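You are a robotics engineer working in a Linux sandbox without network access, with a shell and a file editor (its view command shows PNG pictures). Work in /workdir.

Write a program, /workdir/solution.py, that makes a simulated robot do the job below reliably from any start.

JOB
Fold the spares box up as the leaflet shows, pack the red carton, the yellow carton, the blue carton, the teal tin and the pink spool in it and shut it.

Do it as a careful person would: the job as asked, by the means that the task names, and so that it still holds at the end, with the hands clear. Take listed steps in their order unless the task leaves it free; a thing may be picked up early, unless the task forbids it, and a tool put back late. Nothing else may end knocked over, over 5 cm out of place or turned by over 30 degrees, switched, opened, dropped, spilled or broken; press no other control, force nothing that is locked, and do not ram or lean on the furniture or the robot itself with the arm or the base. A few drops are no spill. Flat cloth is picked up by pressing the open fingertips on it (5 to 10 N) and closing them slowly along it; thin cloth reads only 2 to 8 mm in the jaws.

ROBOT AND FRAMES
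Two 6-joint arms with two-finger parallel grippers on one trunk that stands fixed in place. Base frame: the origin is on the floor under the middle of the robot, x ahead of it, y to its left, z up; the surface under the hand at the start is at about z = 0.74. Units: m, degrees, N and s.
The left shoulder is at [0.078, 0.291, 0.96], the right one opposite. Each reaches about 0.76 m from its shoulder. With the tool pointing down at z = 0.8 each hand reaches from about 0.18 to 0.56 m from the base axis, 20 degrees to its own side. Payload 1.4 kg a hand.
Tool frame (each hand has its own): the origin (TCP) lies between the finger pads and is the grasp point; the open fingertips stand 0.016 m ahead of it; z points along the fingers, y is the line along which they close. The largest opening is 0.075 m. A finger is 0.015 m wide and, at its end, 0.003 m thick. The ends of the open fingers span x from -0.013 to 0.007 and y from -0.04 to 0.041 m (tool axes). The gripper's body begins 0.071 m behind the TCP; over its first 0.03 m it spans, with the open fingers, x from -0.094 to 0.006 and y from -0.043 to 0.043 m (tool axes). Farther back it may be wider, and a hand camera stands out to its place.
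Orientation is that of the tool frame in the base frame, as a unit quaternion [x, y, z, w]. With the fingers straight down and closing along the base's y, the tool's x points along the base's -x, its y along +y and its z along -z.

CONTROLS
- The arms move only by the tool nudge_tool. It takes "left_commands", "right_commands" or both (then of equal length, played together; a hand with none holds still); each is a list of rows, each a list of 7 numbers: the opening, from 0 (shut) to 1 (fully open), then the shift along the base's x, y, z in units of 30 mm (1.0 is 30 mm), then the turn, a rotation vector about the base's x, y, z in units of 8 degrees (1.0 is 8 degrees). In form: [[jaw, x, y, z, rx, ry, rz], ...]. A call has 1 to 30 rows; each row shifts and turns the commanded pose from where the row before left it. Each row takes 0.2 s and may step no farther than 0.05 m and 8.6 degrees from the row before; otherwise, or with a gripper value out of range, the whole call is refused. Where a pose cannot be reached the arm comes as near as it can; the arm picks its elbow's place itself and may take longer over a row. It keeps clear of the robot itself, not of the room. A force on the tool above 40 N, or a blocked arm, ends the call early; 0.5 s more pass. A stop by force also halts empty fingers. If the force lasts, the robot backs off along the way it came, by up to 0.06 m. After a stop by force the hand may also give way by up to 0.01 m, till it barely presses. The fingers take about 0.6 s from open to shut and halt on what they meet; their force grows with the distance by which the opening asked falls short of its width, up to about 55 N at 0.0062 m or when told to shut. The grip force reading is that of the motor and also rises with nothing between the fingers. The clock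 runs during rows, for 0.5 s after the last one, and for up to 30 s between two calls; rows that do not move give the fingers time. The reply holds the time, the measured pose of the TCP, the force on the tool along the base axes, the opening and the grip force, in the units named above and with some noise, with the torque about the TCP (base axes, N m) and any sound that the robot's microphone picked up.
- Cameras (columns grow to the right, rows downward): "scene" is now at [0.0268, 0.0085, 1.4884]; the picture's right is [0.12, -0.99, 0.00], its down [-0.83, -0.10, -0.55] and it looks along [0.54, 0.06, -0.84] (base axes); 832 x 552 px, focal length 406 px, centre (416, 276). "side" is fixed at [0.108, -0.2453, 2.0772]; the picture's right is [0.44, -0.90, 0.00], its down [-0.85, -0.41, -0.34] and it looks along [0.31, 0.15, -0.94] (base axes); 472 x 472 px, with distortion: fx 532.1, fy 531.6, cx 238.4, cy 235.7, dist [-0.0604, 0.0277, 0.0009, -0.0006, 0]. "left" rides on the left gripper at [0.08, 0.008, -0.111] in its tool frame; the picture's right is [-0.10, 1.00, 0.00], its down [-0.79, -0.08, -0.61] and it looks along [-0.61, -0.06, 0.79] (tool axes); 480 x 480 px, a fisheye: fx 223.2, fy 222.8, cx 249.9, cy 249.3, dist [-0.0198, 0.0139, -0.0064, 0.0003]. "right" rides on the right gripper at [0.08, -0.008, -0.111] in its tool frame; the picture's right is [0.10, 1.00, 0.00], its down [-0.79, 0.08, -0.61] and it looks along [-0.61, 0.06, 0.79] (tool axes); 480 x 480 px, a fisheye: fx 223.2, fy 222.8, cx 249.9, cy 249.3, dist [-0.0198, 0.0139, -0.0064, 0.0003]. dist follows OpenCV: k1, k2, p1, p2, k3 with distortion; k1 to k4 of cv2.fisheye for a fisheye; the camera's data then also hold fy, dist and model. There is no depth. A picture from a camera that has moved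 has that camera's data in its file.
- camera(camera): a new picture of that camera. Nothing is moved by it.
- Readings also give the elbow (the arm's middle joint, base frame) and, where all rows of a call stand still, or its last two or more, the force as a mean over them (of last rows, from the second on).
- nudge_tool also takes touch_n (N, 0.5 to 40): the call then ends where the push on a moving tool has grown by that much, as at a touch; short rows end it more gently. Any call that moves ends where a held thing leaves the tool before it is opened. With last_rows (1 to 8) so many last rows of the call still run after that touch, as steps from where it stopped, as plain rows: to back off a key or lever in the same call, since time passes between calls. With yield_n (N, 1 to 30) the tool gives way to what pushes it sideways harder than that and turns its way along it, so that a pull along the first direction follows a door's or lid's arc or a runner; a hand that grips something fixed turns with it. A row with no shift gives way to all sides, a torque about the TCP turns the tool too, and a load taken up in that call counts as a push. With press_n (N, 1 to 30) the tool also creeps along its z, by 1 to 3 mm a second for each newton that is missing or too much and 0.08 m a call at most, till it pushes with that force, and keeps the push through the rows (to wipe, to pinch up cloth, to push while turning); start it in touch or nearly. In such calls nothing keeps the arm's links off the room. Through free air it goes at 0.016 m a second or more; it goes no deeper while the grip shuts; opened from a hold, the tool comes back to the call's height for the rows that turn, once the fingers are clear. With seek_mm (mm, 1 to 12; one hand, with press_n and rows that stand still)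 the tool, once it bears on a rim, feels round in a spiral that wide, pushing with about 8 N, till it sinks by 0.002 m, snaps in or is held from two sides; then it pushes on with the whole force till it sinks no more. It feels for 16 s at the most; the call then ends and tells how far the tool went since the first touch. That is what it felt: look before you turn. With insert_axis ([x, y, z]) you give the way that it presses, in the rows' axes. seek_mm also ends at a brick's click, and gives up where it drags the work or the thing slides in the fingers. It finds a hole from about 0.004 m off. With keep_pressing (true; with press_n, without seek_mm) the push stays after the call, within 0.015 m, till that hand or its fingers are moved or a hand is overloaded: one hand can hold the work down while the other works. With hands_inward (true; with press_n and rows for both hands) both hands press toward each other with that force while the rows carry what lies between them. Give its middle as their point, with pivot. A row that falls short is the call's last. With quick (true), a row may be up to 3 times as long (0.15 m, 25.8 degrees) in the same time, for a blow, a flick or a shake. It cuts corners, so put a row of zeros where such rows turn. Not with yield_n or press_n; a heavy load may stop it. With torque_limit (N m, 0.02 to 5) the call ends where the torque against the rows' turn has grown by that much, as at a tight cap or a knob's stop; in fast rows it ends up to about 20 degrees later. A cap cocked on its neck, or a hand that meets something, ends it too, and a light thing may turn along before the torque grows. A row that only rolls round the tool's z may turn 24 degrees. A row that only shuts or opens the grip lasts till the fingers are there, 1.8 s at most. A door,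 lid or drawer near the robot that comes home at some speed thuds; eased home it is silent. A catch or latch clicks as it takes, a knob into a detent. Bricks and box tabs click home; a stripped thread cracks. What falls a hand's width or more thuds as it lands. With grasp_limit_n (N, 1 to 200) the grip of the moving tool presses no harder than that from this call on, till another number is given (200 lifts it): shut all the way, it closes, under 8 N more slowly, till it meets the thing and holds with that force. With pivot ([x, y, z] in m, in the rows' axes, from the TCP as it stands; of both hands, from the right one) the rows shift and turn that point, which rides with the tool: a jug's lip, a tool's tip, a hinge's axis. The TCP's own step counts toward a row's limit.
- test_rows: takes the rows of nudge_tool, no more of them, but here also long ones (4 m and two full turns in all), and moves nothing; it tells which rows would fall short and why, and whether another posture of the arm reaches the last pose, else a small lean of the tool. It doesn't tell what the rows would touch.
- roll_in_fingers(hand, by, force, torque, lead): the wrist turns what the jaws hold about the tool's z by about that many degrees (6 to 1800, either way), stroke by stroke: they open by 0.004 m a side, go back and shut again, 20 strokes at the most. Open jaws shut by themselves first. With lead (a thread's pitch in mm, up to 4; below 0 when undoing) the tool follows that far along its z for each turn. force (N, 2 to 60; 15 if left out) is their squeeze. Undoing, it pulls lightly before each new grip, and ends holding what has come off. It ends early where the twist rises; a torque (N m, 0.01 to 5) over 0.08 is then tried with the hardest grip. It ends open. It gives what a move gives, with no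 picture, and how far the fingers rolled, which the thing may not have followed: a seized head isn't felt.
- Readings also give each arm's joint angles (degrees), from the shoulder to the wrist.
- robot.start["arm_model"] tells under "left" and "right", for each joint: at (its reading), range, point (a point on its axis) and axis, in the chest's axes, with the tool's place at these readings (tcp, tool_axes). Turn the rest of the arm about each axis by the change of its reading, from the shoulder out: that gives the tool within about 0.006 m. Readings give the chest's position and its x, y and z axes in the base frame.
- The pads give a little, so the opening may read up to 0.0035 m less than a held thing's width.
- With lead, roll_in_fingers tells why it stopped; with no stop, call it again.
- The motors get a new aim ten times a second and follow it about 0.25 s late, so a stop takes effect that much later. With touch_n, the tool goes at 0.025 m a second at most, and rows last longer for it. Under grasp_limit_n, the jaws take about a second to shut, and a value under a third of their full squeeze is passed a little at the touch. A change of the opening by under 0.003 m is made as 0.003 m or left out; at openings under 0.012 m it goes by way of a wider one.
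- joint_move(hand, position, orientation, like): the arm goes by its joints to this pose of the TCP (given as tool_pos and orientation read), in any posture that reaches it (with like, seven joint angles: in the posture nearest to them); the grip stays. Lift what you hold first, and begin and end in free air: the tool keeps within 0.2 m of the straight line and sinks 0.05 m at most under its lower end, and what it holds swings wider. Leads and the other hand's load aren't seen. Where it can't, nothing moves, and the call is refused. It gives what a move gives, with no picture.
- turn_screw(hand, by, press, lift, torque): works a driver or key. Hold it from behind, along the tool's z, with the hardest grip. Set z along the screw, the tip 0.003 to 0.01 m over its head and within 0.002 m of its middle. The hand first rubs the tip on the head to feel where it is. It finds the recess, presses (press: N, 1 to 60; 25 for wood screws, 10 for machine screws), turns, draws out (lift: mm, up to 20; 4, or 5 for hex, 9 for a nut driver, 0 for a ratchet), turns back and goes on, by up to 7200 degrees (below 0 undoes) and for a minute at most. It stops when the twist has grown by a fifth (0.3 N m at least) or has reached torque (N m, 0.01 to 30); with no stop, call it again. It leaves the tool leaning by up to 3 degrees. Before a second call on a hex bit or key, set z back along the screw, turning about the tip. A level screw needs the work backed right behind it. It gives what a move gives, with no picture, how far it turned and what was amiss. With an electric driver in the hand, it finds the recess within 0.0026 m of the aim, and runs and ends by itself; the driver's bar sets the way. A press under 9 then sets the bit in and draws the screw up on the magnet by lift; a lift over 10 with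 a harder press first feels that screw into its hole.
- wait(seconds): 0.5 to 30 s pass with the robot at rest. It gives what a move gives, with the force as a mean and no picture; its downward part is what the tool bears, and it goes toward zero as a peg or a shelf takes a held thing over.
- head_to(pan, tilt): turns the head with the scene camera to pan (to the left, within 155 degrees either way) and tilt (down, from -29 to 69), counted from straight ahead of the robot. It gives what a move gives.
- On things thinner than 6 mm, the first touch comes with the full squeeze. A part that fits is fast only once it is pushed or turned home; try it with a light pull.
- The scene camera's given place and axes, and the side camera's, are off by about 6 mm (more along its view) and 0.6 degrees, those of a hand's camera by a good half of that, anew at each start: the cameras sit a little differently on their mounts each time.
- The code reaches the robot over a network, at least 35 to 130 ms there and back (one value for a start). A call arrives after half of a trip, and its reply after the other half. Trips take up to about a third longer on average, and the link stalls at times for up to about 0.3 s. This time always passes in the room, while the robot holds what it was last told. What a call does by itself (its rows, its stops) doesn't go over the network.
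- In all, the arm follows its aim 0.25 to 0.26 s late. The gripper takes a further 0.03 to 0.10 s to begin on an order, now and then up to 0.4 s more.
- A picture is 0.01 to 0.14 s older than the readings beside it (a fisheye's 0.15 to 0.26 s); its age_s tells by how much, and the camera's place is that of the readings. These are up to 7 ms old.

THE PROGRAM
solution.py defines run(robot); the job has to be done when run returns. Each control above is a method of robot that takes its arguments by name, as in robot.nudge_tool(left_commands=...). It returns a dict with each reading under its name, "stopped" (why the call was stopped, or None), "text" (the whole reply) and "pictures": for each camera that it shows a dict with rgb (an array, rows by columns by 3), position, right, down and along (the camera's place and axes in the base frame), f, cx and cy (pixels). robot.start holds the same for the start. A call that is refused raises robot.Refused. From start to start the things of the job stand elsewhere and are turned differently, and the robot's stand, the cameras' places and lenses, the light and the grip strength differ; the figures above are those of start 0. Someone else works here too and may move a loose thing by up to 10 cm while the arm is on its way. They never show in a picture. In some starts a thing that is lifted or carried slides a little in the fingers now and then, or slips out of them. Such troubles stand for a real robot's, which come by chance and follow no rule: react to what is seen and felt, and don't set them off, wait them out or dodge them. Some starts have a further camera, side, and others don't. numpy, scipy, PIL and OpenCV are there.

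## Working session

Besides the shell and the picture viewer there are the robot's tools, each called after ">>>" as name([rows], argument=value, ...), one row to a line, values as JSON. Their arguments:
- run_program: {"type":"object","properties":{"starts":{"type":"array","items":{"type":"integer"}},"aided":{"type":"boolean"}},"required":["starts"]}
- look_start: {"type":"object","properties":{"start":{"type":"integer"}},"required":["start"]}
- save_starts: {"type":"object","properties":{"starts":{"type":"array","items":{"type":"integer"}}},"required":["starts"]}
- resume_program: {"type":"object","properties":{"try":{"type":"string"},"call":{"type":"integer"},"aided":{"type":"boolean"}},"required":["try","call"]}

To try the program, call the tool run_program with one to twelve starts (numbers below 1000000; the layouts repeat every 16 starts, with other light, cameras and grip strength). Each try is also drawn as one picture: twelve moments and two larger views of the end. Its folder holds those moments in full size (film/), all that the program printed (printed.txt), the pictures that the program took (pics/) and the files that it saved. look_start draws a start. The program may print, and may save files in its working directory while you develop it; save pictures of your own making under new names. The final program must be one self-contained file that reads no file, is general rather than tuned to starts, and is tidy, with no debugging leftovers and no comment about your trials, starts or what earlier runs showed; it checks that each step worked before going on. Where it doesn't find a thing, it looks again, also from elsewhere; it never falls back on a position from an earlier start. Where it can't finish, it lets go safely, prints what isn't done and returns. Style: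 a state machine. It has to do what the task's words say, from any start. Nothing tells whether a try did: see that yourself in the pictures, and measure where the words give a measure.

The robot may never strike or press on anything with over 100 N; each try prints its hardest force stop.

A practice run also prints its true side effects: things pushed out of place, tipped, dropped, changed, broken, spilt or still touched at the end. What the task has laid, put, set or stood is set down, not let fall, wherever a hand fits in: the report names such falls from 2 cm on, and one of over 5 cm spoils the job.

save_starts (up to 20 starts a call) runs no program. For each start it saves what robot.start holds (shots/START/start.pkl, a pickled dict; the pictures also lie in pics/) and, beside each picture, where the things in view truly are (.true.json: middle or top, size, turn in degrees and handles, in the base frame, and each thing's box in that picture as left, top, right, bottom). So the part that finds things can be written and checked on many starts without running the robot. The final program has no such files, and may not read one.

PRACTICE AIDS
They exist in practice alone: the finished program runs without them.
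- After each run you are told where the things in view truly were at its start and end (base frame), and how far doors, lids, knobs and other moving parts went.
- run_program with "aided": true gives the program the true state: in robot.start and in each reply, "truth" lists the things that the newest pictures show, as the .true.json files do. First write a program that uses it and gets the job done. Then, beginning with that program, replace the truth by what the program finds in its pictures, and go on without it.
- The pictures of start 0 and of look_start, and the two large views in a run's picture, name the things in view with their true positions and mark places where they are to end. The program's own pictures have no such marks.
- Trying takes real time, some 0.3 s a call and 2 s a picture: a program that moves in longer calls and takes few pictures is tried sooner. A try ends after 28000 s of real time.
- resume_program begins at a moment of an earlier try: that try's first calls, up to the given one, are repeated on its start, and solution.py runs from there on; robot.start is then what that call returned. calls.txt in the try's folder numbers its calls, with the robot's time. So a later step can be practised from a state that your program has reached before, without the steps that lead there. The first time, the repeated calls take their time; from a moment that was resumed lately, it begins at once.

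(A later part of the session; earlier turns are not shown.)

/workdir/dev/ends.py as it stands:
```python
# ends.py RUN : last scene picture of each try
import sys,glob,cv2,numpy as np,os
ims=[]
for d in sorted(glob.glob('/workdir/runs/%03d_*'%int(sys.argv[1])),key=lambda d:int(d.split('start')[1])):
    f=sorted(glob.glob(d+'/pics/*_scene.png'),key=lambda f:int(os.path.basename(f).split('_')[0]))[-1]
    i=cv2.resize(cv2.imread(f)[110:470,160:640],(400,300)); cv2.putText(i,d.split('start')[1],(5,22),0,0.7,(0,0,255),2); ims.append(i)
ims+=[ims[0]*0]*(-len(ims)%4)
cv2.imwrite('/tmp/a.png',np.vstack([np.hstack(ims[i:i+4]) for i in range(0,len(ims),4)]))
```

>>> run_program(starts=[64,65,66,67,68,69,70,71,72,73,74,75])

```text
start 64: the program ran to its end; ended at 1622 s after 684 calls; force stops 0; side effects: none; picture: runs/102_start64/film.png
truly, at the start (base frame, m): spares box middle [0.514, -0.141, 0.741], turned 178.0 degrees; red carton middle [0.42, 0.109, 0.751], turned -93.0 degrees; spares box inside top [0.514, -0.143, 0.743], turned 178.0 degrees; yellow carton middle [0.506, 0.129, 0.751], turned -91.0 degrees; blue carton middle [0.632, 0.176, 0.751], turned -105.0 degrees; teal tin middle [0.469, 0.219, 0.751], turned -87.0 degrees; pink spool middle [0.538, 0.212, 0.748], turned -97.0 degrees; spares box right side middle [0.388, -0.136, 0.741], turned to 0.0 degrees (shut 90.0, open 0.0); spares box right front ear middle [0.393, -0.019, 0.741], turned to -0.0 degrees (shut 90.0, open 0.0); spares box right back ear middle [0.384, -0.252, 0.741], turned to 0.0 degrees (shut 90.0, open 0.0); spares box front wall middle [0.519, -0.025, 0.741], turned to -0.0 degrees (shut 90.0, open 0.0); spares box back wall middle [0.51,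 -0.257, 0.741], turned to -0.0 degrees (shut 90.0, open 0.0); spares box wall top middle [0.52, 0.003, 0.741], turned to -0.0 degrees (shut 90.0, open 0.0); spares box right lid wing middle [0.39, -0.367, 0.741], turned to 0.0 degrees (shut 90.0, open 0.0); spares box inner wall middle [0.521, 0.03, 0.741], turned to 0.0 degrees (shut 90.0, open 0.0); spares box lid middle [0.506, -0.368, 0.741], turned to 0.0 degrees (shut 90.0, open 0.0)
truly, at the end (base frame, m): spares box middle [0.432, -0.103, 0.741], turned 165.0 degrees; red carton middle [0.442, -0.069, 0.754], turned -104.0 degrees; spares box inside top [0.431, -0.105, 0.743], turned 165.0 degrees; yellow carton middle [0.385, -0.057, 0.754], turned -104.0 degrees; blue carton middle [0.499, -0.089, 0.754], turned -103.0 degrees; teal tin middle [0.382, -0.132, 0.754], turned -154.0 degrees; pink spool middle [0.457, -0.15, 0.751], turned -161.0 degrees
truly, parts that move: spares box right side turns from 90 (shut) to 0 (open) degrees: 0 at the start, 0 to 160.1 on the way, 90 at the end; spares box right front ear turns from 90 (shut) to 0 (open) degrees: -0 at the start, -75.8 to 157.6 on the way, 89.6 at the end; spares box right back ear turns from 90 (shut) to 0 (open) degrees: 0 at the start, -66.3 to 160.5 on the way, 89.4 at the end; spares box front wall turns from 90 (shut) to 0 (open) degrees: -0 at the start, -1.5 to 90.5 on the way, 89.4 at the end; spares box back wall turns from 90 (shut) to 0 (open) degrees: -0 at the start, -0.5 to 90.5 on the way, 87.4 at the end; spares box wall top turns from 90 (shut) to 0 (open) degrees: -0 at the start, -0.4 to 98.2 on the way, 87.5 at the end; spares box right lid wing turns from 90 (shut) to 0 (open) degrees: 0 at the start, -0.2 to 157.9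 on the way, 90.8 at the end; spares box inner wall turns from 90 (shut) to 0 (open) degrees: 0 at the start, 0 to 106.8 on the way, 91.7 at the end
The box is folded, packed and shut.

start 65: the program ran to its end; ended at 1665 s after 701 calls; force stops 0; side effects: none; picture: runs/102_start65/film.png
truly, at the start (base frame, m): spares box middle [0.468, -0.151, 0.741], turned -179.0 degrees; red carton middle [0.32, 0.16, 0.751], turned -66.0 degrees; spares box inside top [0.468, -0.153, 0.743], turned -179.0 degrees; yellow carton middle [0.444, 0.179, 0.751], turned -77.0 degrees; blue carton middle [0.558, 0.137, 0.751], turned -65.0 degrees; teal tin middle [0.356, 0.261, 0.751], turned -65.0 degrees; pink spool middle [0.491, 0.278, 0.748], turned -62.0 degrees; spares box right side middle [0.341, -0.154, 0.741], turned to 0.0 degrees (shut 90.0, open 0.0); spares box right front ear middle [0.339, -0.036, 0.741], turned to -0.0 degrees (shut 90.0, open 0.0); spares box front wall middle [0.465, -0.035, 0.741], turned to -0.0 degrees (shut 90.0, open 0.0); spares box right back ear middle [0.344, -0.269, 0.741], turned to 0.0 degrees (shut 90.0, open 0.0); spares box wall top middle [0.465, -0.007, 0.741], turned to -0.0 degrees (shut 90.0, open 0.0); spares box inner wall middle [0.464, 0.021, 0.741], turned to 0.0 degrees (shut 90.0, open 0.0); spares box back wall middle [0.47, -0.267, 0.741], turned to -0.0 degrees (shut 90.0, open 0.0); spares box right lid wing middle [0.356, -0.384, 0.741], turned to 0.0 degrees (shut 90.0, open 0.0); spares box left side middle [0.594, -0.148, 0.741], turned to 0.0 degrees (shut 90.0, open 0.0)
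truly, at the end (base frame, m): spares box middle [0.356, -0.123, 0.741], turned -169.0 degrees; red carton middle [0.355, -0.089, 0.754], turned -81.0 degrees; spares box inside top [0.356, -0.125, 0.743], turned -169.0 degrees; yellow carton middle [0.293, -0.1, 0.754], turned -79.0 degrees; blue carton middle [0.409, -0.078, 0.754], turned -79.0 degrees; teal tin middle [0.324, -0.17, 0.754], turned -100.0 degrees; pink spool middle [0.399, -0.154, 0.751], turned -106.0 degrees; spares box right back ear middle [0.3, -0.224, 0.766], turned to 89.5 degrees (shut 90.0, open 0.0); spares box back wall middle [0.374, -0.213, 0.766], turned to 89.1 degrees (shut 90.0, open 0.0)
truly, parts that move: spares box right side turns from 90 (shut) to 0 (open) degrees: 0 at the start, 0 to 161.7 on the way, 89.5 at the end; spares box right front ear turns from 90 (shut) to 0 (open) degrees: -0 at the start, -78.9 to 156.2 on the way, 89.6 at the end; spares box front wall turns from 90 (shut) to 0 (open) degrees: -0 at the start, -2.6 to 90.6 on the way, 89.4 at the end; spares box right back ear turns from 90 (shut) to 0 (open) degrees: 0 at the start, -78.9 to 160.8 on the way, 89.5 at the end; spares box wall top turns from 90 (shut) to 0 (open) degrees: -0 at the start, -0.7 to 97.6 on the way, 87.2 at the end; spares box inner wall turns from 90 (shut) to 0 (open) degrees: 0 at the start, 0 to 110.2 on the way, 92 at the end; spares box back wall turns from 90 (shut) to 0 (open) degrees: -0 at the start, -0.6 to 90.5 on the way, 89.1 at the end; spares box right lid wing turns from 90 (shut) to 0 (open) degrees: 0 at the start, -0.4 to 157.7 on the way, 91 at the end
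The box is folded, packed and shut.

start 66: the program ran to its end; ended at 1711 s after 722 calls; force stops 0; side effects: none; picture: runs/102_start66/film.png
truly, at the start (base frame, m): spares box middle [0.495, -0.096, 0.741], turned -175.0 degrees; red carton middle [0.392, 0.191, 0.751], turned -72.0 degrees; spares box inside top [0.495, -0.098, 0.743], turned -175.0 degrees; yellow carton middle [0.468, 0.182, 0.751], turned -104.0 degrees; blue carton middle [0.556, 0.165, 0.751], turned -125.0 degrees; teal tin middle [0.44, 0.273, 0.751], turned -89.0 degrees; pink spool middle [0.574, 0.274, 0.748], turned -110.0 degrees; spares box right front ear middle [0.359, 0.01, 0.741], turned to -0.0 degrees (shut 90.0, open 0.0); spares box right side middle [0.369, -0.107, 0.741], turned to 0.0 degrees (shut 90.0, open 0.0); spares box right back ear middle [0.379, -0.222, 0.741], turned to 0.0 degrees (shut 90.0, open 0.0); spares box front wall middle [0.485, 0.02, 0.741], turned to -0.0 degrees (shut 90.0, open 0.0); spares box wall top middle [0.482, 0.048, 0.741], turned to -0.0 degrees (shut 90.0, open 0.0); spares box inner wall middle [0.48, 0.075, 0.741], turned to 0.0 degrees (shut 90.0, open 0.0); spares box back wall middle [0.505, -0.212, 0.741], turned to -0.0 degrees (shut 90.0, open 0.0); spares box right lid wing middle [0.399, -0.335, 0.741], turned to 0.0 degrees (shut 90.0, open 0.0); spares box left front ear middle [0.61, 0.032, 0.741], turned to -0.0 degrees (shut 90.0, open 0.0)
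truly, at the end (base frame, m): spares box middle [0.465, -0.075, 0.741], turned -167.0 degrees; red carton middle [0.458, -0.04, 0.754], turned -77.0 degrees; yellow carton middle [0.401, -0.055, 0.754], turned 103.0 degrees; blue carton middle [0.517, -0.027, 0.754], turned 104.0 degrees; teal tin middle [0.434, -0.122, 0.754], turned -124.0 degrees; pink spool middle [0.509, -0.107, 0.751], turned -132.0 degrees
truly, parts that move: spares box right front ear turns from 90 (shut) to 0 (open) degrees: -0 at the start, -78.9 to 157 on the way, 89.6 at the end; spares box right side turns from 90 (shut) to 0 (open) degrees: 0 at the start, 0 to 161.2 on the way, 90.4 at the end; spares box right back ear turns from 90 (shut) to 0 (open) degrees: 0 at the start, -74 to 161.8 on the way, 89.6 at the end; spares box front wall turns from 90 (shut) to 0 (open) degrees: -0 at the start, -1.6 to 90.6 on the way, 89.4 at the end; spares box wall top turns from 90 (shut) to 0 (open) degrees: -0 at the start, -0.4 to 98.3 on the way, 87.4 at the end; spares box inner wall turns from 90 (shut) to 0 (open) degrees: 0 at the start, 0 to 111.3 on the way, 91.8 at the end; spares box back wall turns from 90 (shut) to 0 (open) degrees: -0 at the start, -1 to 90.5 on the way, 89.3 at the end; spares box right lid wing turns from 90 (shut) to 0 (open) degrees: 0 at the start, -0.9 to 157.3 on the way, 90.3 at the end
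The box is folded, packed and shut.

start 67: the program ran to its end; ended at 1661 s after 707 calls; force stops 0; side effects: none; picture: runs/102_start67/film.png
truly, at the start (base frame, m): spares box middle [0.398, -0.148, 0.741], turned 167.0 degrees; red carton middle [0.271, 0.108, 0.751], turned -90.0 degrees; spares box inside top [0.398, -0.149, 0.743], turned 167.0 degrees; yellow carton middle [0.364, 0.141, 0.751], turned -80.0 degrees; blue carton middle [0.513, 0.09, 0.751], turned -108.0 degrees; teal tin middle [0.359, 0.225, 0.751], turned -117.0 degrees; pink spool middle [0.44, 0.189, 0.748], turned -122.0 degrees; spares box right side middle [0.275, -0.118, 0.741], turned to 0.0 degrees (shut 90.0, open 0.0); spares box inner wall middle [0.438, 0.019, 0.741], turned to 0.0 degrees (shut 90.0, open 0.0); spares box right back ear middle [0.249, -0.231, 0.741], turned to 0.0 degrees (shut 90.0, open 0.0); spares box right front ear middle [0.303, -0.004, 0.741], turned to -0.0 degrees (shut 90.0, open 0.0); spares box wall top middle [0.432, -0.007, 0.741], turned to -0.0 degrees (shut 90.0, open 0.0); spares box back wall middle [0.371, -0.261, 0.741], turned to -0.0 degrees (shut 90.0, open 0.0); spares box front wall middle [0.425, -0.034, 0.741], turned to -0.0 degrees (shut 90.0, open 0.0); spares box left side middle [0.521, -0.177, 0.741], turned to 0.0 degrees (shut 90.0, open 0.0); spares box right lid wing middle [0.231, -0.345, 0.741], turned to 0.0 degrees (shut 90.0, open 0.0)
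truly, at the end (base frame, m): spares box middle [0.357, -0.096, 0.741], turned -173.0 degrees; red carton middle [0.357, -0.061, 0.754], turned -84.0 degrees; spares box inside top [0.357, -0.097, 0.743], turned -173.0 degrees; yellow carton middle [0.295, -0.068, 0.754], turned -81.0 degrees; blue carton middle [0.412, -0.057, 0.754], turned -83.0 degrees; teal tin middle [0.321, -0.143, 0.754], turned -166.0 degrees; pink spool middle [0.399, -0.133, 0.751], turned -150.0 degrees; spares box right back ear middle [0.294, -0.192, 0.766], turned to 89.5 degrees (shut 90.0, open 0.0)
truly, parts that move: spares box right side turns from 90 (shut) to 0 (open) degrees: 0 at the start, 0 to 161.3 on the way, 89.5 at the end; spares box inner wall turns from 90 (shut) to 0 (open) degrees: 0 at the start, 0 to 110 on the way, 90.5 at the end; spares box right back ear turns from 90 (shut) to 0 (open) degrees: 0 at the start, -78.9 to 159.8 on the way, 89.5 at the end; spares box right front ear turns from 90 (shut) to 0 (open) degrees: -0 at the start, -78.9 to 157.5 on the way, 89.6 at the end; spares box wall top turns from 90 (shut) to 0 (open) degrees: -0 at the start, -0.3 to 98.1 on the way, 88.7 at the end; spares box back wall turns from 90 (shut) to 0 (open) degrees: -0 at the start, -1.9 to 90.5 on the way, 88.3 at the end; spares box front wall turns from 90 (shut) to 0 (open) degrees: -0 at the start, -1.6 to 90.6 on the way, 89.4 at the end; spares box left side turns from 90 (shut) to 0 (open) degrees: 0 at the start, 0 to 160.4 on the way, 89.8 at the end
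The box is folded, packed and shut.

start 68: the program ran to its end; ended at 1681 s after 711 calls; force stops 0; side effects: none; picture: runs/102_start68/film.png
truly, at the start (base frame, m): spares box middle [0.488, -0.106, 0.741], turned -176.0 degrees; red carton middle [0.311, 0.168, 0.751], turned -63.0 degrees; spares box inside top [0.488, -0.108, 0.743], turned -176.0 degrees; yellow carton middle [0.435, 0.168, 0.751], turned -76.0 degrees; blue carton middle [0.58, 0.209, 0.751], turned -82.0 degrees; teal tin middle [0.385, 0.277, 0.751], turned -98.0 degrees; pink spool middle [0.479, 0.255, 0.748], turned -82.0 degrees; spares box right side middle [0.362, -0.114, 0.741], turned to 0.0 degrees (shut 90.0, open 0.0); spares box right front ear middle [0.355, 0.004, 0.741], turned to -0.0 degrees (shut 90.0, open 0.0); spares box right back ear middle [0.37, -0.229, 0.741], turned to 0.0 degrees (shut 90.0, open 0.0); spares box front wall middle [0.481, 0.01, 0.741], turned to -0.0 degrees (shut 90.0, open 0.0); spares box wall top middle [0.479, 0.038, 0.741], turned to -0.0 degrees (shut 90.0, open 0.0); spares box back wall middle [0.495, -0.222, 0.741], turned to -0.0 degrees (shut 90.0, open 0.0); spares box inner wall middle [0.478, 0.065, 0.741], turned to 0.0 degrees (shut 90.0, open 0.0); spares box right lid wing middle [0.386, -0.343, 0.741], turned to 0.0 degrees (shut 90.0, open 0.0); spares box left side middle [0.614, -0.098, 0.741], turned to 0.0 degrees (shut 90.0, open 0.0)
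truly, at the end (base frame, m): spares box middle [0.418, -0.098, 0.741], turned 168.0 degrees; red carton middle [0.425, -0.062, 0.754], turned -102.0 degrees; spares box inside top [0.417, -0.1, 0.743], turned 168.0 degrees; yellow carton middle [0.369, -0.054, 0.754], turned -101.0 degrees; blue carton middle [0.485, -0.082, 0.754], turned -99.0 degrees; teal tin middle [0.367, -0.13, 0.754], turned -163.0 degrees; pink spool middle [0.443, -0.146, 0.751], turned -128.0 degrees
truly, parts that move: spares box right side turns from 90 (shut) to 0 (open) degrees: 0 at the start, 0 to 161.1 on the way, 89.7 at the end; spares box right front ear turns from 90 (shut) to 0 (open) degrees: -0 at the start, -78.8 to 157.6 on the way, 89.6 at the end; spares box right back ear turns from 90 (shut) to 0 (open) degrees: 0 at the start, -71.8 to 160.7 on the way, 89.6 at the end; spares box front wall turns from 90 (shut) to 0 (open) degrees: -0 at the start, -1.4 to 90.7 on the way, 89.4 at the end; spares box wall top turns from 90 (shut) to 0 (open) degrees: -0 at the start, -0.4 to 97.9 on the way, 86.5 at the end; spares box back wall turns from 90 (shut) to 0 (open) degrees: -0 at the start, -0.6 to 90.5 on the way, 89.8 at the end; spares box inner wall turns from 90 (shut) to 0 (open) degrees: 0 at the start, 0 to 110 on the way, 92.6 at the end; spares box right lid wing turns from 90 (shut) to 0 (open) degrees: 0 at the start, -0.5 to 158.4 on the way, 91.1 at the end
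Trouble while packing the spares: stopped in row 7 (left hand): the held thing left the tool; the commanded pose is now the measured one
The box is folded, packed and shut.

start 69: the program ran to its end; ended at 1662 s after 699 calls; force stops 0; side effects: none; picture: runs/102_start69/film.png
truly, at the start (base frame, m): spares box middle [0.452, -0.274, 0.741], turned 175.0 degrees; red carton middle [0.325, 0.064, 0.751], turned -63.0 degrees; spares box inside top [0.452, -0.276, 0.743], turned 175.0 degrees; yellow carton middle [0.418, 0.035, 0.751], turned -88.0 degrees; blue carton middle [0.536, 0.047, 0.751], turned -92.0 degrees; teal tin middle [0.414, 0.126, 0.751], turned -110.0 degrees; pink spool middle [0.499, 0.175, 0.748], turned -85.0 degrees; spares box right front ear middle [0.337, -0.146, 0.741], turned to -0.0 degrees (shut 90.0, open 0.0); spares box right side middle [0.326, -0.263, 0.741], turned to 0.0 degrees (shut 90.0, open 0.0); spares box front wall middle [0.462, -0.158, 0.741], turned to -0.0 degrees (shut 90.0, open 0.0); spares box wall top middle [0.465, -0.131, 0.741], turned to -0.0 degrees (shut 90.0, open 0.0); spares box inner wall middle [0.467, -0.103, 0.741], turned to -0.0 degrees (shut 90.0, open 0.0); spares box right back ear middle [0.316, -0.379, 0.741], turned to 0.0 degrees (shut 90.0, open 0.0); spares box back wall middle [0.442, -0.39, 0.741], turned to -0.0 degrees (shut 90.0, open 0.0); spares box left front ear middle [0.588, -0.168, 0.741], turned to -0.0 degrees (shut 90.0, open 0.0); spares box left side middle [0.578, -0.285, 0.741], turned to 0.0 degrees (shut 90.0, open 0.0)
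truly, at the end (base frame, m): spares box middle [0.372, -0.1, 0.741], turned -168.0 degrees; red carton middle [0.374, -0.069, 0.754], turned -80.0 degrees; spares box inside top [0.372, -0.101, 0.743], turned -168.0 degrees; yellow carton middle [0.308, -0.079, 0.754], turned -76.0 degrees; blue carton middle [0.424, -0.057, 0.754], turned -78.0 degrees; teal tin middle [0.342, -0.151, 0.754], turned -149.0 degrees; pink spool middle [0.417, -0.134, 0.751], turned -119.0 degrees; spares box right back ear middle [0.317, -0.201, 0.766], turned to 89.5 degrees (shut 90.0, open 0.0)
truly, parts that move: spares box right front ear turns from 90 (shut) to 0 (open) degrees: -0 at the start, -78.9 to 157 on the way, 89.6 at the end; spares box right side turns from 90 (shut) to 0 (open) degrees: 0 at the start, 0 to 161.3 on the way, 89.5 at the end; spares box front wall turns from 90 (shut) to 0 (open) degrees: -0 at the start, -1.5 to 90.7 on the way, 89.4 at the end; spares box wall top turns from 90 (shut) to 0 (open) degrees: -0 at the start, -0.2 to 98.3 on the way, 88 at the end; spares box inner wall turns from 90 (shut) to 0 (open) degrees: -0 at the start, -0 to 108.7 on the way, 91.1 at the end; spares box right back ear turns from 90 (shut) to 0 (open) degrees: 0 at the start, -78.9 to 160.1 on the way, 89.5 at the end; spares box back wall turns from 90 (shut) to 0 (open) degrees: -0 at the start, -0.8 to 90.5 on the way, 89.1 at the end; spares box left front ear turns from 90 (shut) to 0 (open) degrees: -0 at the start, -46.3 to 159.4 on the way, 89.6 at the end
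Trouble while packing the spares: the red carton isn't where it was seen
The box is folded, packed and shut.

start 70: the program ran to its end; ended at 1760 s after 747 calls; force stops 0; side effects: none; picture: runs/102_start70/film.png
truly, at the start (base frame, m): spares box middle [0.45, -0.1, 0.741], turned 170.0 degrees; red carton middle [0.325, 0.161, 0.751], turned -89.0 degrees; spares box inside top [0.45, -0.102, 0.743], turned 170.0 degrees; yellow carton middle [0.414, 0.178, 0.751], turned -103.0 degrees; blue carton middle [0.528, 0.202, 0.751], turned -96.0 degrees; teal tin middle [0.364, 0.268, 0.751], turned -100.0 degrees; pink spool middle [0.458, 0.274, 0.748], turned -93.0 degrees; spares box right side middle [0.326, -0.078, 0.741], turned to 0.0 degrees (shut 90.0, open 0.0); spares box right front ear middle [0.347, 0.037, 0.741], turned to -0.0 degrees (shut 90.0, open 0.0); spares box right back ear middle [0.306, -0.192, 0.741], turned to 0.0 degrees (shut 90.0, open 0.0); spares box front wall middle [0.471, 0.014, 0.741], turned to -0.0 degrees (shut 90.0, open 0.0); spares box wall top middle [0.476, 0.041, 0.741], turned to -0.0 degrees (shut 90.0, open 0.0); spares box inner wall middle [0.481, 0.068, 0.741], turned to 0.0 degrees (shut 90.0, open 0.0); spares box back wall middle [0.43, -0.215, 0.741], turned to -0.0 degrees (shut 90.0, open 0.0); spares box right lid wing middle [0.296, -0.307, 0.741], turned to 0.0 degrees (shut 90.0, open 0.0); spares box lid middle [0.41, -0.324, 0.741], turned to 0.0 degrees (shut 90.0, open 0.0)
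truly, at the end (base frame, m): spares box middle [0.362, -0.11, 0.741], turned -165.0 degrees; red carton middle [0.355, -0.076, 0.754], turned -75.0 degrees; spares box inside top [0.363, -0.112, 0.743], turned -165.0 degrees; yellow carton middle [0.299, -0.096, 0.754], turned 105.0 degrees; blue carton middle [0.413, -0.065, 0.754], turned -75.0 degrees; teal tin middle [0.332, -0.159, 0.754], turned -137.0 degrees; pink spool middle [0.409, -0.141, 0.751], turned -138.0 degrees; spares box right back ear middle [0.313, -0.215, 0.766], turned to 89.5 degrees (shut 90.0, open 0.0); spares box back wall middle [0.386, -0.199, 0.766], turned to 88.9 degrees (shut 90.0, open 0.0)
truly, parts that move: spares box right side turns from 90 (shut) to 0 (open) degrees: 0 at the start, 0 to 161.2 on the way, 89.5 at the end; spares box right front ear turns from 90 (shut) to 0 (open) degrees: -0 at the start, -78.9 to 157 on the way, 89.6 at the end; spares box right back ear turns from 90 (shut) to 0 (open) degrees: 0 at the start, -78.9 to 160.2 on the way, 89.5 at the end; spares box front wall turns from 90 (shut) to 0 (open) degrees: -0 at the start, -1.8 to 90.6 on the way, 89.4 at the end; spares box wall top turns from 90 (shut) to 0 (open) degrees: -0 at the start, -0.4 to 96.1 on the way, 88.1 at the end; spares box inner wall turns from 90 (shut) to 0 (open) degrees: 0 at the start, 0 to 110 on the way, 91 at the end; spares box back wall turns from 90 (shut) to 0 (open) degrees: -0 at the start, -0.6 to 90.5 on the way, 88.9 at the end; spares box right lid wing turns from 90 (shut) to 0 (open) degrees: 0 at the start, -0.1 to 158.4 on the way, 91 at the end
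Trouble while packing the spares: the pink spool isn't where it was seen
The box is folded, packed and shut.

start 71: the program ran to its end; ended at 1785 s after 741 calls; force stops 0; side effects: none; picture: runs/102_start71/film.png
truly, at the start (base frame, m): spares box middle [0.334, -0.202, 0.741], turned 167.0 degrees; red carton middle [0.244, 0.022, 0.751], turned -124.0 degrees; spares box inside top [0.333, -0.204, 0.743], turned 167.0 degrees; yellow carton middle [0.354, 0.028, 0.751], turned -74.0 degrees; blue carton middle [0.465, 0.059, 0.751], turned -90.0 degrees; teal tin middle [0.328, 0.123, 0.751], turned -79.0 degrees; pink spool middle [0.402, 0.114, 0.748], turned -90.0 degrees; spares box front wall middle [0.359, -0.089, 0.741], turned to -0.0 degrees (shut 90.0, open 0.0); spares box right side middle [0.211, -0.175, 0.741], turned to 0.0 degrees (shut 90.0, open 0.0); spares box right front ear middle [0.237, -0.06, 0.741], turned to -0.0 degrees (shut 90.0, open 0.0); spares box wall top middle [0.366, -0.062, 0.741], turned to -0.0 degrees (shut 90.0, open 0.0); spares box inner wall middle [0.372, -0.035, 0.741], turned to -0.0 degrees (shut 90.0, open 0.0); spares box back wall middle [0.308, -0.316, 0.741], turned to -0.0 degrees (shut 90.0, open 0.0); spares box left side middle [0.457, -0.23, 0.741], turned to 0.0 degrees (shut 90.0, open 0.0); spares box right back ear middle [0.185, -0.287, 0.741], turned to 0.0 degrees (shut 90.0, open 0.0); spares box left front ear middle [0.483, -0.116, 0.741], turned to -0.0 degrees (shut 90.0, open 0.0)
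truly, at the end (base frame, m): spares box middle [0.397, -0.077, 0.741], turned 173.0 degrees; red carton middle [0.403, -0.044, 0.754], turned -96.0 degrees; yellow carton middle [0.343, -0.035, 0.754], turned -97.0 degrees; blue carton middle [0.463, -0.054, 0.754], turned -95.0 degrees; teal tin middle [0.349, -0.112, 0.754], turned -114.0 degrees; pink spool middle [0.428, -0.121, 0.751], turned -111.0 degrees
truly, parts that move: spares box front wall turns from 90 (shut) to 0 (open) degrees: -0 at the start, -1.5 to 90.8 on the way, 89.4 at the end; spares box right side turns from 90 (shut) to 0 (open) degrees: 0 at the start, 0 to 156.7 on the way, 89.8 at the end; spares box right front ear turns from 90 (shut) to 0 (open) degrees: -0 at the start, -64.2 to 157.8 on the way, 89.6 at the end; spares box wall top turns from 90 (shut) to 0 (open) degrees: -0 at the start, -0.4 to 96.3 on the way, 86.8 at the end; spares box inner wall turns from 90 (shut) to 0 (open) degrees: -0 at the start, -0 to 108.7 on the way, 92.4 at the end; spares box back wall turns from 90 (shut) to 0 (open) degrees: -0 at the start, -1.2 to 90.5 on the way, 89.8 at the end; spares box left side turns from 90 (shut) to 0 (open) degrees: 0 at the start, 0 to 160.6 on the way, 89.3 at the end; spares box right back ear turns from 90 (shut) to 0 (open) degrees: 0 at the start, -58.4 to 161.3 on the way, 89.6 at the end
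The box is folded, packed and shut.

start 72: the program ran to its end; ended at 1573 s after 667 calls; force stops 0; side effects: none; picture: runs/102_start72/film.png
truly, at the start (base frame, m): spares box middle [0.494, -0.167, 0.741], turned 166.0 degrees; red carton middle [0.358, 0.141, 0.751], turned -77.0 degrees; spares box inside top [0.494, -0.169, 0.743], turned 166.0 degrees; yellow carton middle [0.459, 0.153, 0.751], turned -86.0 degrees; blue carton middle [0.556, 0.129, 0.751], turned -61.0 degrees; teal tin middle [0.435, 0.221, 0.751], turned -83.0 degrees; pink spool middle [0.554, 0.216, 0.748], turned -97.0 degrees; spares box right side middle [0.372, -0.137, 0.741], turned to 0.0 degrees (shut 90.0, open 0.0); spares box right front ear middle [0.4, -0.023, 0.741], turned to -0.0 degrees (shut 90.0, open 0.0); spares box right back ear middle [0.345, -0.25, 0.741], turned to 0.0 degrees (shut 90.0, open 0.0); spares box front wall middle [0.522, -0.054, 0.741], turned to -0.0 degrees (shut 90.0, open 0.0); spares box wall top middle [0.529, -0.027, 0.741], turned to -0.0 degrees (shut 90.0, open 0.0); spares box inner wall middle [0.535, -0.001, 0.741], turned to 0.0 degrees (shut 90.0, open 0.0); spares box back wall middle [0.467, -0.28, 0.741], turned to -0.0 degrees (shut 90.0, open 0.0); spares box right lid wing middle [0.327, -0.364, 0.741], turned to 0.0 degrees (shut 90.0, open 0.0); spares box lid middle [0.441, -0.388, 0.741], turned to 0.0 degrees (shut 90.0, open 0.0)
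truly, at the end (base frame, m): spares box middle [0.442, -0.09, 0.741], turned 168.0 degrees; red carton middle [0.451, -0.057, 0.754], turned -102.0 degrees; spares box inside top [0.442, -0.092, 0.743], turned 168.0 degrees; yellow carton middle [0.394, -0.046, 0.754], turned -100.0 degrees; blue carton middle [0.51, -0.075, 0.754], turned -101.0 degrees; teal tin middle [0.394, -0.124, 0.754], turned -141.0 degrees; pink spool middle [0.471, -0.14, 0.751], turned -159.0 degrees
truly, parts that move: spares box right side turns from 90 (shut) to 0 (open) degrees: 0 at the start, 0 to 161.5 on the way, 89.6 at the end; spares box right front ear turns from 90 (shut) to 0 (open) degrees: -0 at the start, -78.9 to 156.1 on the way, 89.6 at the end; spares box right back ear turns from 90 (shut) to 0 (open) degrees: 0 at the start, -78.9 to 159.9 on the way, 89.6 at the end; spares box front wall turns from 90 (shut) to 0 (open) degrees: -0 at the start, -2.2 to 90.7 on the way, 89.4 at the end; spares box wall top turns from 90 (shut) to 0 (open) degrees: -0 at the start, -0.3 to 97.6 on the way, 87.4 at the end; spares box inner wall turns from 90 (shut) to 0 (open) degrees: 0 at the start, 0 to 109 on the way, 91.8 at the end; spares box back wall turns from 90 (shut) to 0 (open) degrees: -0 at the start, -0.4 to 90.5 on the way, 89.8 at the end; spares box right lid wing turns from 90 (shut) to 0 (open) degrees: 0 at the start, 0 to 157.5 on the way, 91.2 at the end
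The box is folded, packed and shut.

start 73: the program ran to its end; ended at 1626 s after 696 calls; force stops 0; side effects: none; picture: runs/102_start73/film.png
truly, at the start (base frame, m): spares box middle [0.452, -0.171, 0.741], turned 169.0 degrees; red carton middle [0.33, 0.105, 0.751], turned -77.0 degrees; spares box inside top [0.452, -0.173, 0.743], turned 169.0 degrees; yellow carton middle [0.48, 0.12, 0.751], turned -77.0 degrees; blue carton middle [0.57, 0.095, 0.751], turned -86.0 degrees; teal tin middle [0.419, 0.197, 0.751], turned -60.0 degrees; pink spool middle [0.508, 0.221, 0.748], turned -94.0 degrees; spares box right side middle [0.328, -0.147, 0.741], turned to 0.0 degrees (shut 90.0, open 0.0); spares box right front ear middle [0.35, -0.032, 0.741], turned to -0.0 degrees (shut 90.0, open 0.0); spares box right back ear middle [0.307, -0.261, 0.741], turned to 0.0 degrees (shut 90.0, open 0.0); spares box inner wall middle [0.484, -0.003, 0.741], turned to 0.0 degrees (shut 90.0, open 0.0); spares box front wall middle [0.474, -0.057, 0.741], turned to -0.0 degrees (shut 90.0, open 0.0); spares box wall top middle [0.479, -0.03, 0.741], turned to -0.0 degrees (shut 90.0, open 0.0); spares box back wall middle [0.43, -0.285, 0.741], turned to -0.0 degrees (shut 90.0, open 0.0); spares box right lid wing middle [0.295, -0.376, 0.741], turned to 0.0 degrees (shut 90.0, open 0.0); spares box left side middle [0.576, -0.195, 0.741], turned to 0.0 degrees (shut 90.0, open 0.0)
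truly, at the end (base frame, m): spares box middle [0.441, -0.09, 0.741], turned 155.0 degrees; red carton middle [0.457, -0.058, 0.754], turned -115.0 degrees; spares box inside top [0.44, -0.092, 0.743], turned 155.0 degrees; yellow carton middle [0.405, -0.037, 0.754], turned -114.0 degrees; blue carton middle [0.511, -0.088, 0.754], turned -110.0 degrees; teal tin middle [0.387, -0.109, 0.754], turned -139.0 degrees; pink spool middle [0.458, -0.141, 0.751], turned -156.0 degrees
truly, parts that move: spares box right side turns from 90 (shut) to 0 (open) degrees: 0 at the start, 0 to 161.3 on the way, 89.2 at the end; spares box right front ear turns from 90 (shut) to 0 (open) degrees: -0 at the start, -78.9 to 156 on the way, 89.6 at the end; spares box right back ear turns from 90 (shut) to 0 (open) degrees: 0 at the start, -78.9 to 160.3 on the way, 89.6 at the end; spares box inner wall turns from 90 (shut) to 0 (open) degrees: 0 at the start, 0 to 111.1 on the way, 92.2 at the end; spares box front wall turns from 90 (shut) to 0 (open) degrees: -0 at the start, -1.4 to 90.6 on the way, 89.4 at the end; spares box wall top turns from 90 (shut) to 0 (open) degrees: -0 at the start, -0.5 to 97.8 on the way, 87 at the end; spares box back wall turns from 90 (shut) to 0 (open) degrees: -0 at the start, -0.6 to 90.5 on the way, 90 at the end; spares box right lid wing turns from 90 (shut) to 0 (open) degrees: 0 at the start, 0 to 158.1 on the way, 91.1 at the end
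Trouble while packing the spares: the red carton isn't where it was seen
The box is folded, packed and shut.

start 74: the program ran to its end; ended at 1637 s after 703 calls; force stops 0; side effects: none; picture: runs/102_start74/film.png
truly, at the start (base frame, m): spares box middle [0.389, -0.111, 0.741], turned 166.0 degrees; red carton middle [0.27, 0.18, 0.751], turned -78.0 degrees; spares box inside top [0.389, -0.113, 0.743], turned 166.0 degrees; yellow carton middle [0.358, 0.161, 0.751], turned -92.0 degrees; blue carton middle [0.455, 0.184, 0.751], turned -76.0 degrees; teal tin middle [0.292, 0.279, 0.751], turned -118.0 degrees; pink spool middle [0.375, 0.255, 0.748], turned -81.0 degrees; spares box right side middle [0.267, -0.08, 0.741], turned to 0.0 degrees (shut 90.0, open 0.0); spares box right front ear middle [0.296, 0.033, 0.741], turned to -0.0 degrees (shut 90.0, open 0.0); spares box front wall middle [0.418, 0.001, 0.741], turned to -0.0 degrees (shut 90.0, open 0.0); spares box wall top middle [0.425, 0.028, 0.741], turned to -0.0 degrees (shut 90.0, open 0.0); spares box right back ear middle [0.238, -0.193, 0.741], turned to 0.0 degrees (shut 90.0, open 0.0); spares box inner wall middle [0.431, 0.055, 0.741], turned to 0.0 degrees (shut 90.0, open 0.0); spares box back wall middle [0.36, -0.224, 0.741], turned to -0.0 degrees (shut 90.0, open 0.0); spares box left side middle [0.511, -0.142, 0.741], turned to 0.0 degrees (shut 90.0, open 0.0); spares box left front ear middle [0.54, -0.029, 0.741], turned to -0.0 degrees (shut 90.0, open 0.0)
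truly, at the end (base frame, m): spares box middle [0.376, -0.081, 0.741], turned -169.0 degrees; red carton middle [0.376, -0.049, 0.754], turned -80.0 degrees; spares box inside top [0.376, -0.083, 0.743], turned -169.0 degrees; yellow carton middle [0.315, -0.059, 0.754], turned -77.0 degrees; blue carton middle [0.428, -0.036, 0.754], turned -79.0 degrees; teal tin middle [0.343, -0.131, 0.754], turned -127.0 degrees; pink spool middle [0.419, -0.115, 0.751], turned -120.0 degrees; spares box right back ear middle [0.321, -0.182, 0.766], turned to 89.5 degrees (shut 90.0, open 0.0)
truly, parts that move: spares box right side turns from 90 (shut) to 0 (open) degrees: 0 at the start, 0 to 148.5 on the way, 89.5 at the end; spares box right front ear turns from 90 (shut) to 0 (open) degrees: -0 at the start, -26.5 to 155.6 on the way, 89.6 at the end; spares box front wall turns from 90 (shut) to 0 (open) degrees: -0 at the start, -1.7 to 91.1 on the way, 89.4 at the end; spares box wall top turns from 90 (shut) to 0 (open) degrees: -0 at the start, -0.2 to 97.6 on the way, 85 at the end; spares box right back ear turns from 90 (shut) to 0 (open) degrees: 0 at the start, -26.7 to 159.5 on the way, 89.5 at the end; spares box inner wall turns from 90 (shut) to 0 (open) degrees: 0 at the start, 0 to 110.5 on the way, 94.2 at the end; spares box back wall turns from 90 (shut) to 0 (open) degrees: -0 at the start, -0.9 to 90.5 on the way, 88.3 at the end; spares box left side turns from 90 (shut) to 0 (open) degrees: 0 at the start, 0 to 160.9 on the way, 89.8 at the end
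The box is folded, packed and shut.

start 75: the program ran to its end; ended at 1809 s after 771 calls; force stops 1, the hardest at 40 N; side effects: sp tape was dropped, not set down; pink spool was let fall 10 cm into its place; picture: runs/102_start75/film.png
truly, at the start (base frame, m): spares box middle [0.44, -0.161, 0.741], turned -179.0 degrees; red carton middle [0.283, 0.11, 0.751], turned -91.0 degrees; spares box inside top [0.44, -0.162, 0.743], turned -179.0 degrees; yellow carton middle [0.372, 0.091, 0.751], turned -105.0 degrees; blue carton middle [0.527, 0.086, 0.751], turned -97.0 degrees; teal tin middle [0.365, 0.165, 0.751], turned -97.0 degrees; pink spool middle [0.477, 0.172, 0.748], turned -100.0 degrees; spares box right side middle [0.313, -0.163, 0.741], turned to 0.0 degrees (shut 90.0, open 0.0); spares box right front ear middle [0.311, -0.046, 0.741], turned to -0.0 degrees (shut 90.0, open 0.0); spares box front wall middle [0.437, -0.044, 0.741], turned to -0.0 degrees (shut 90.0, open 0.0); spares box right back ear middle [0.316, -0.279, 0.741], turned to 0.0 degrees (shut 90.0, open 0.0); spares box wall top middle [0.437, -0.017, 0.741], turned to -0.0 degrees (shut 90.0, open 0.0); spares box inner wall middle [0.436, 0.011, 0.741], turned to 0.0 degrees (shut 90.0, open 0.0); spares box back wall middle [0.442, -0.277, 0.741], turned to -0.0 degrees (shut 90.0, open 0.0); spares box left side middle [0.566, -0.158, 0.741], turned to 0.0 degrees (shut 90.0, open 0.0); spares box left front ear middle [0.563, -0.041, 0.741], turned to -0.0 degrees (shut 90.0, open 0.0)
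truly, at the end (base frame, m): spares box middle [0.382, -0.134, 0.741], turned 180.0 degrees; red carton middle [0.403, -0.146, 0.754], turned -68.0 degrees; spares box inside top [0.382, -0.135, 0.743], turned 180.0 degrees; yellow carton middle [0.324, -0.098, 0.754], turned 95.0 degrees; blue carton middle [0.443, -0.099, 0.754], turned -90.0 degrees; teal tin middle [0.341, -0.174, 0.754], turned -144.0 degrees; pink spool middle [0.333, 0.039, 0.748], turned 29.0 degrees; spares box right back ear middle [0.308, -0.222, 0.766], turned to 89.6 degrees (shut 90.0, open 0.0); spares box back wall middle [0.382, -0.225, 0.766], turned to 89.7 degrees (shut 90.0, open 0.0)
truly, parts that move: spares box right side turns from 90 (shut) to 0 (open) degrees: 0 at the start, 0 to 161.5 on the way, 90.3 at the end; spares box right front ear turns from 90 (shut) to 0 (open) degrees: -0 at the start, -78.9 to 157.1 on the way, 89.6 at the end; spares box front wall turns from 90 (shut) to 0 (open) degrees: -0 at the start, -2.5 to 90.7 on the way, 89.4 at the end; spares box right back ear turns from 90 (shut) to 0 (open) degrees: 0 at the start, -78.9 to 160.6 on the way, 89.6 at the end; spares box wall top turns from 90 (shut) to 0 (open) degrees: -0 at the start, -0.1 to 97.4 on the way, 87.7 at the end; spares box inner wall turns from 90 (shut) to 0 (open) degrees: 0 at the start, 0 to 111.6 on the way, 91.5 at the end; spares box back wall turns from 90 (shut) to 0 (open) degrees: -0 at the start, -1.2 to 90.5 on the way, 89.7 at the end; spares box left side turns from 90 (shut) to 0 (open) degrees: 0 at the start, 0 to 158.7 on the way, 89.1 at the end
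Trouble while packing the spares: stopped in row 6 (left hand): the held thing left the tool; the commanded pose is now the measured one
Trouble while packing the spares: stopped in row 6 (left hand): the held thing left the tool; the commanded pose is now the measured one
The box is folded, packed and shut.
```

```bash
cd /workdir; python3 dev/ends.py 102; ls runs/102_start75 runs/102_start75/film; ls runs/102_start75/pics | tail -60 | grep png | tr '\n' ' '; grep -n -i "stop\|left the" runs/102_start75/calls.txt | cut -c1-200
```

```text
runs/102_start75:
calls.txt
film
film.png
pics
printed.txt
solution.py

runs/102_start75/film:
00_0s.png
01_460s.png
02_805s.png
03_1060s.png
04_1280s.png
05_1413s.png
06_1519s.png
07_1589s.png
08_1632s.png
09_1694s.png
10_1771s.png
11_1809s.png
699_scene.png 701_left.png 713_left.png 715_scene.png 716_scene.png 718_left.png 719_scene.png 721_left.png 736_left.png 738_scene.png 739_scene.png 741_left.png 743_left.png 745_left.png 748_left.png 749_scene.png 751_left.png 761_left.png 763_scene.png 764_scene.png 766_left.png 769_left.png 770_scene.png 785_left.png 786_scene.png 798_left.png 799_scene.png 805_left.png 807_scene.png 808_scene.png 
```

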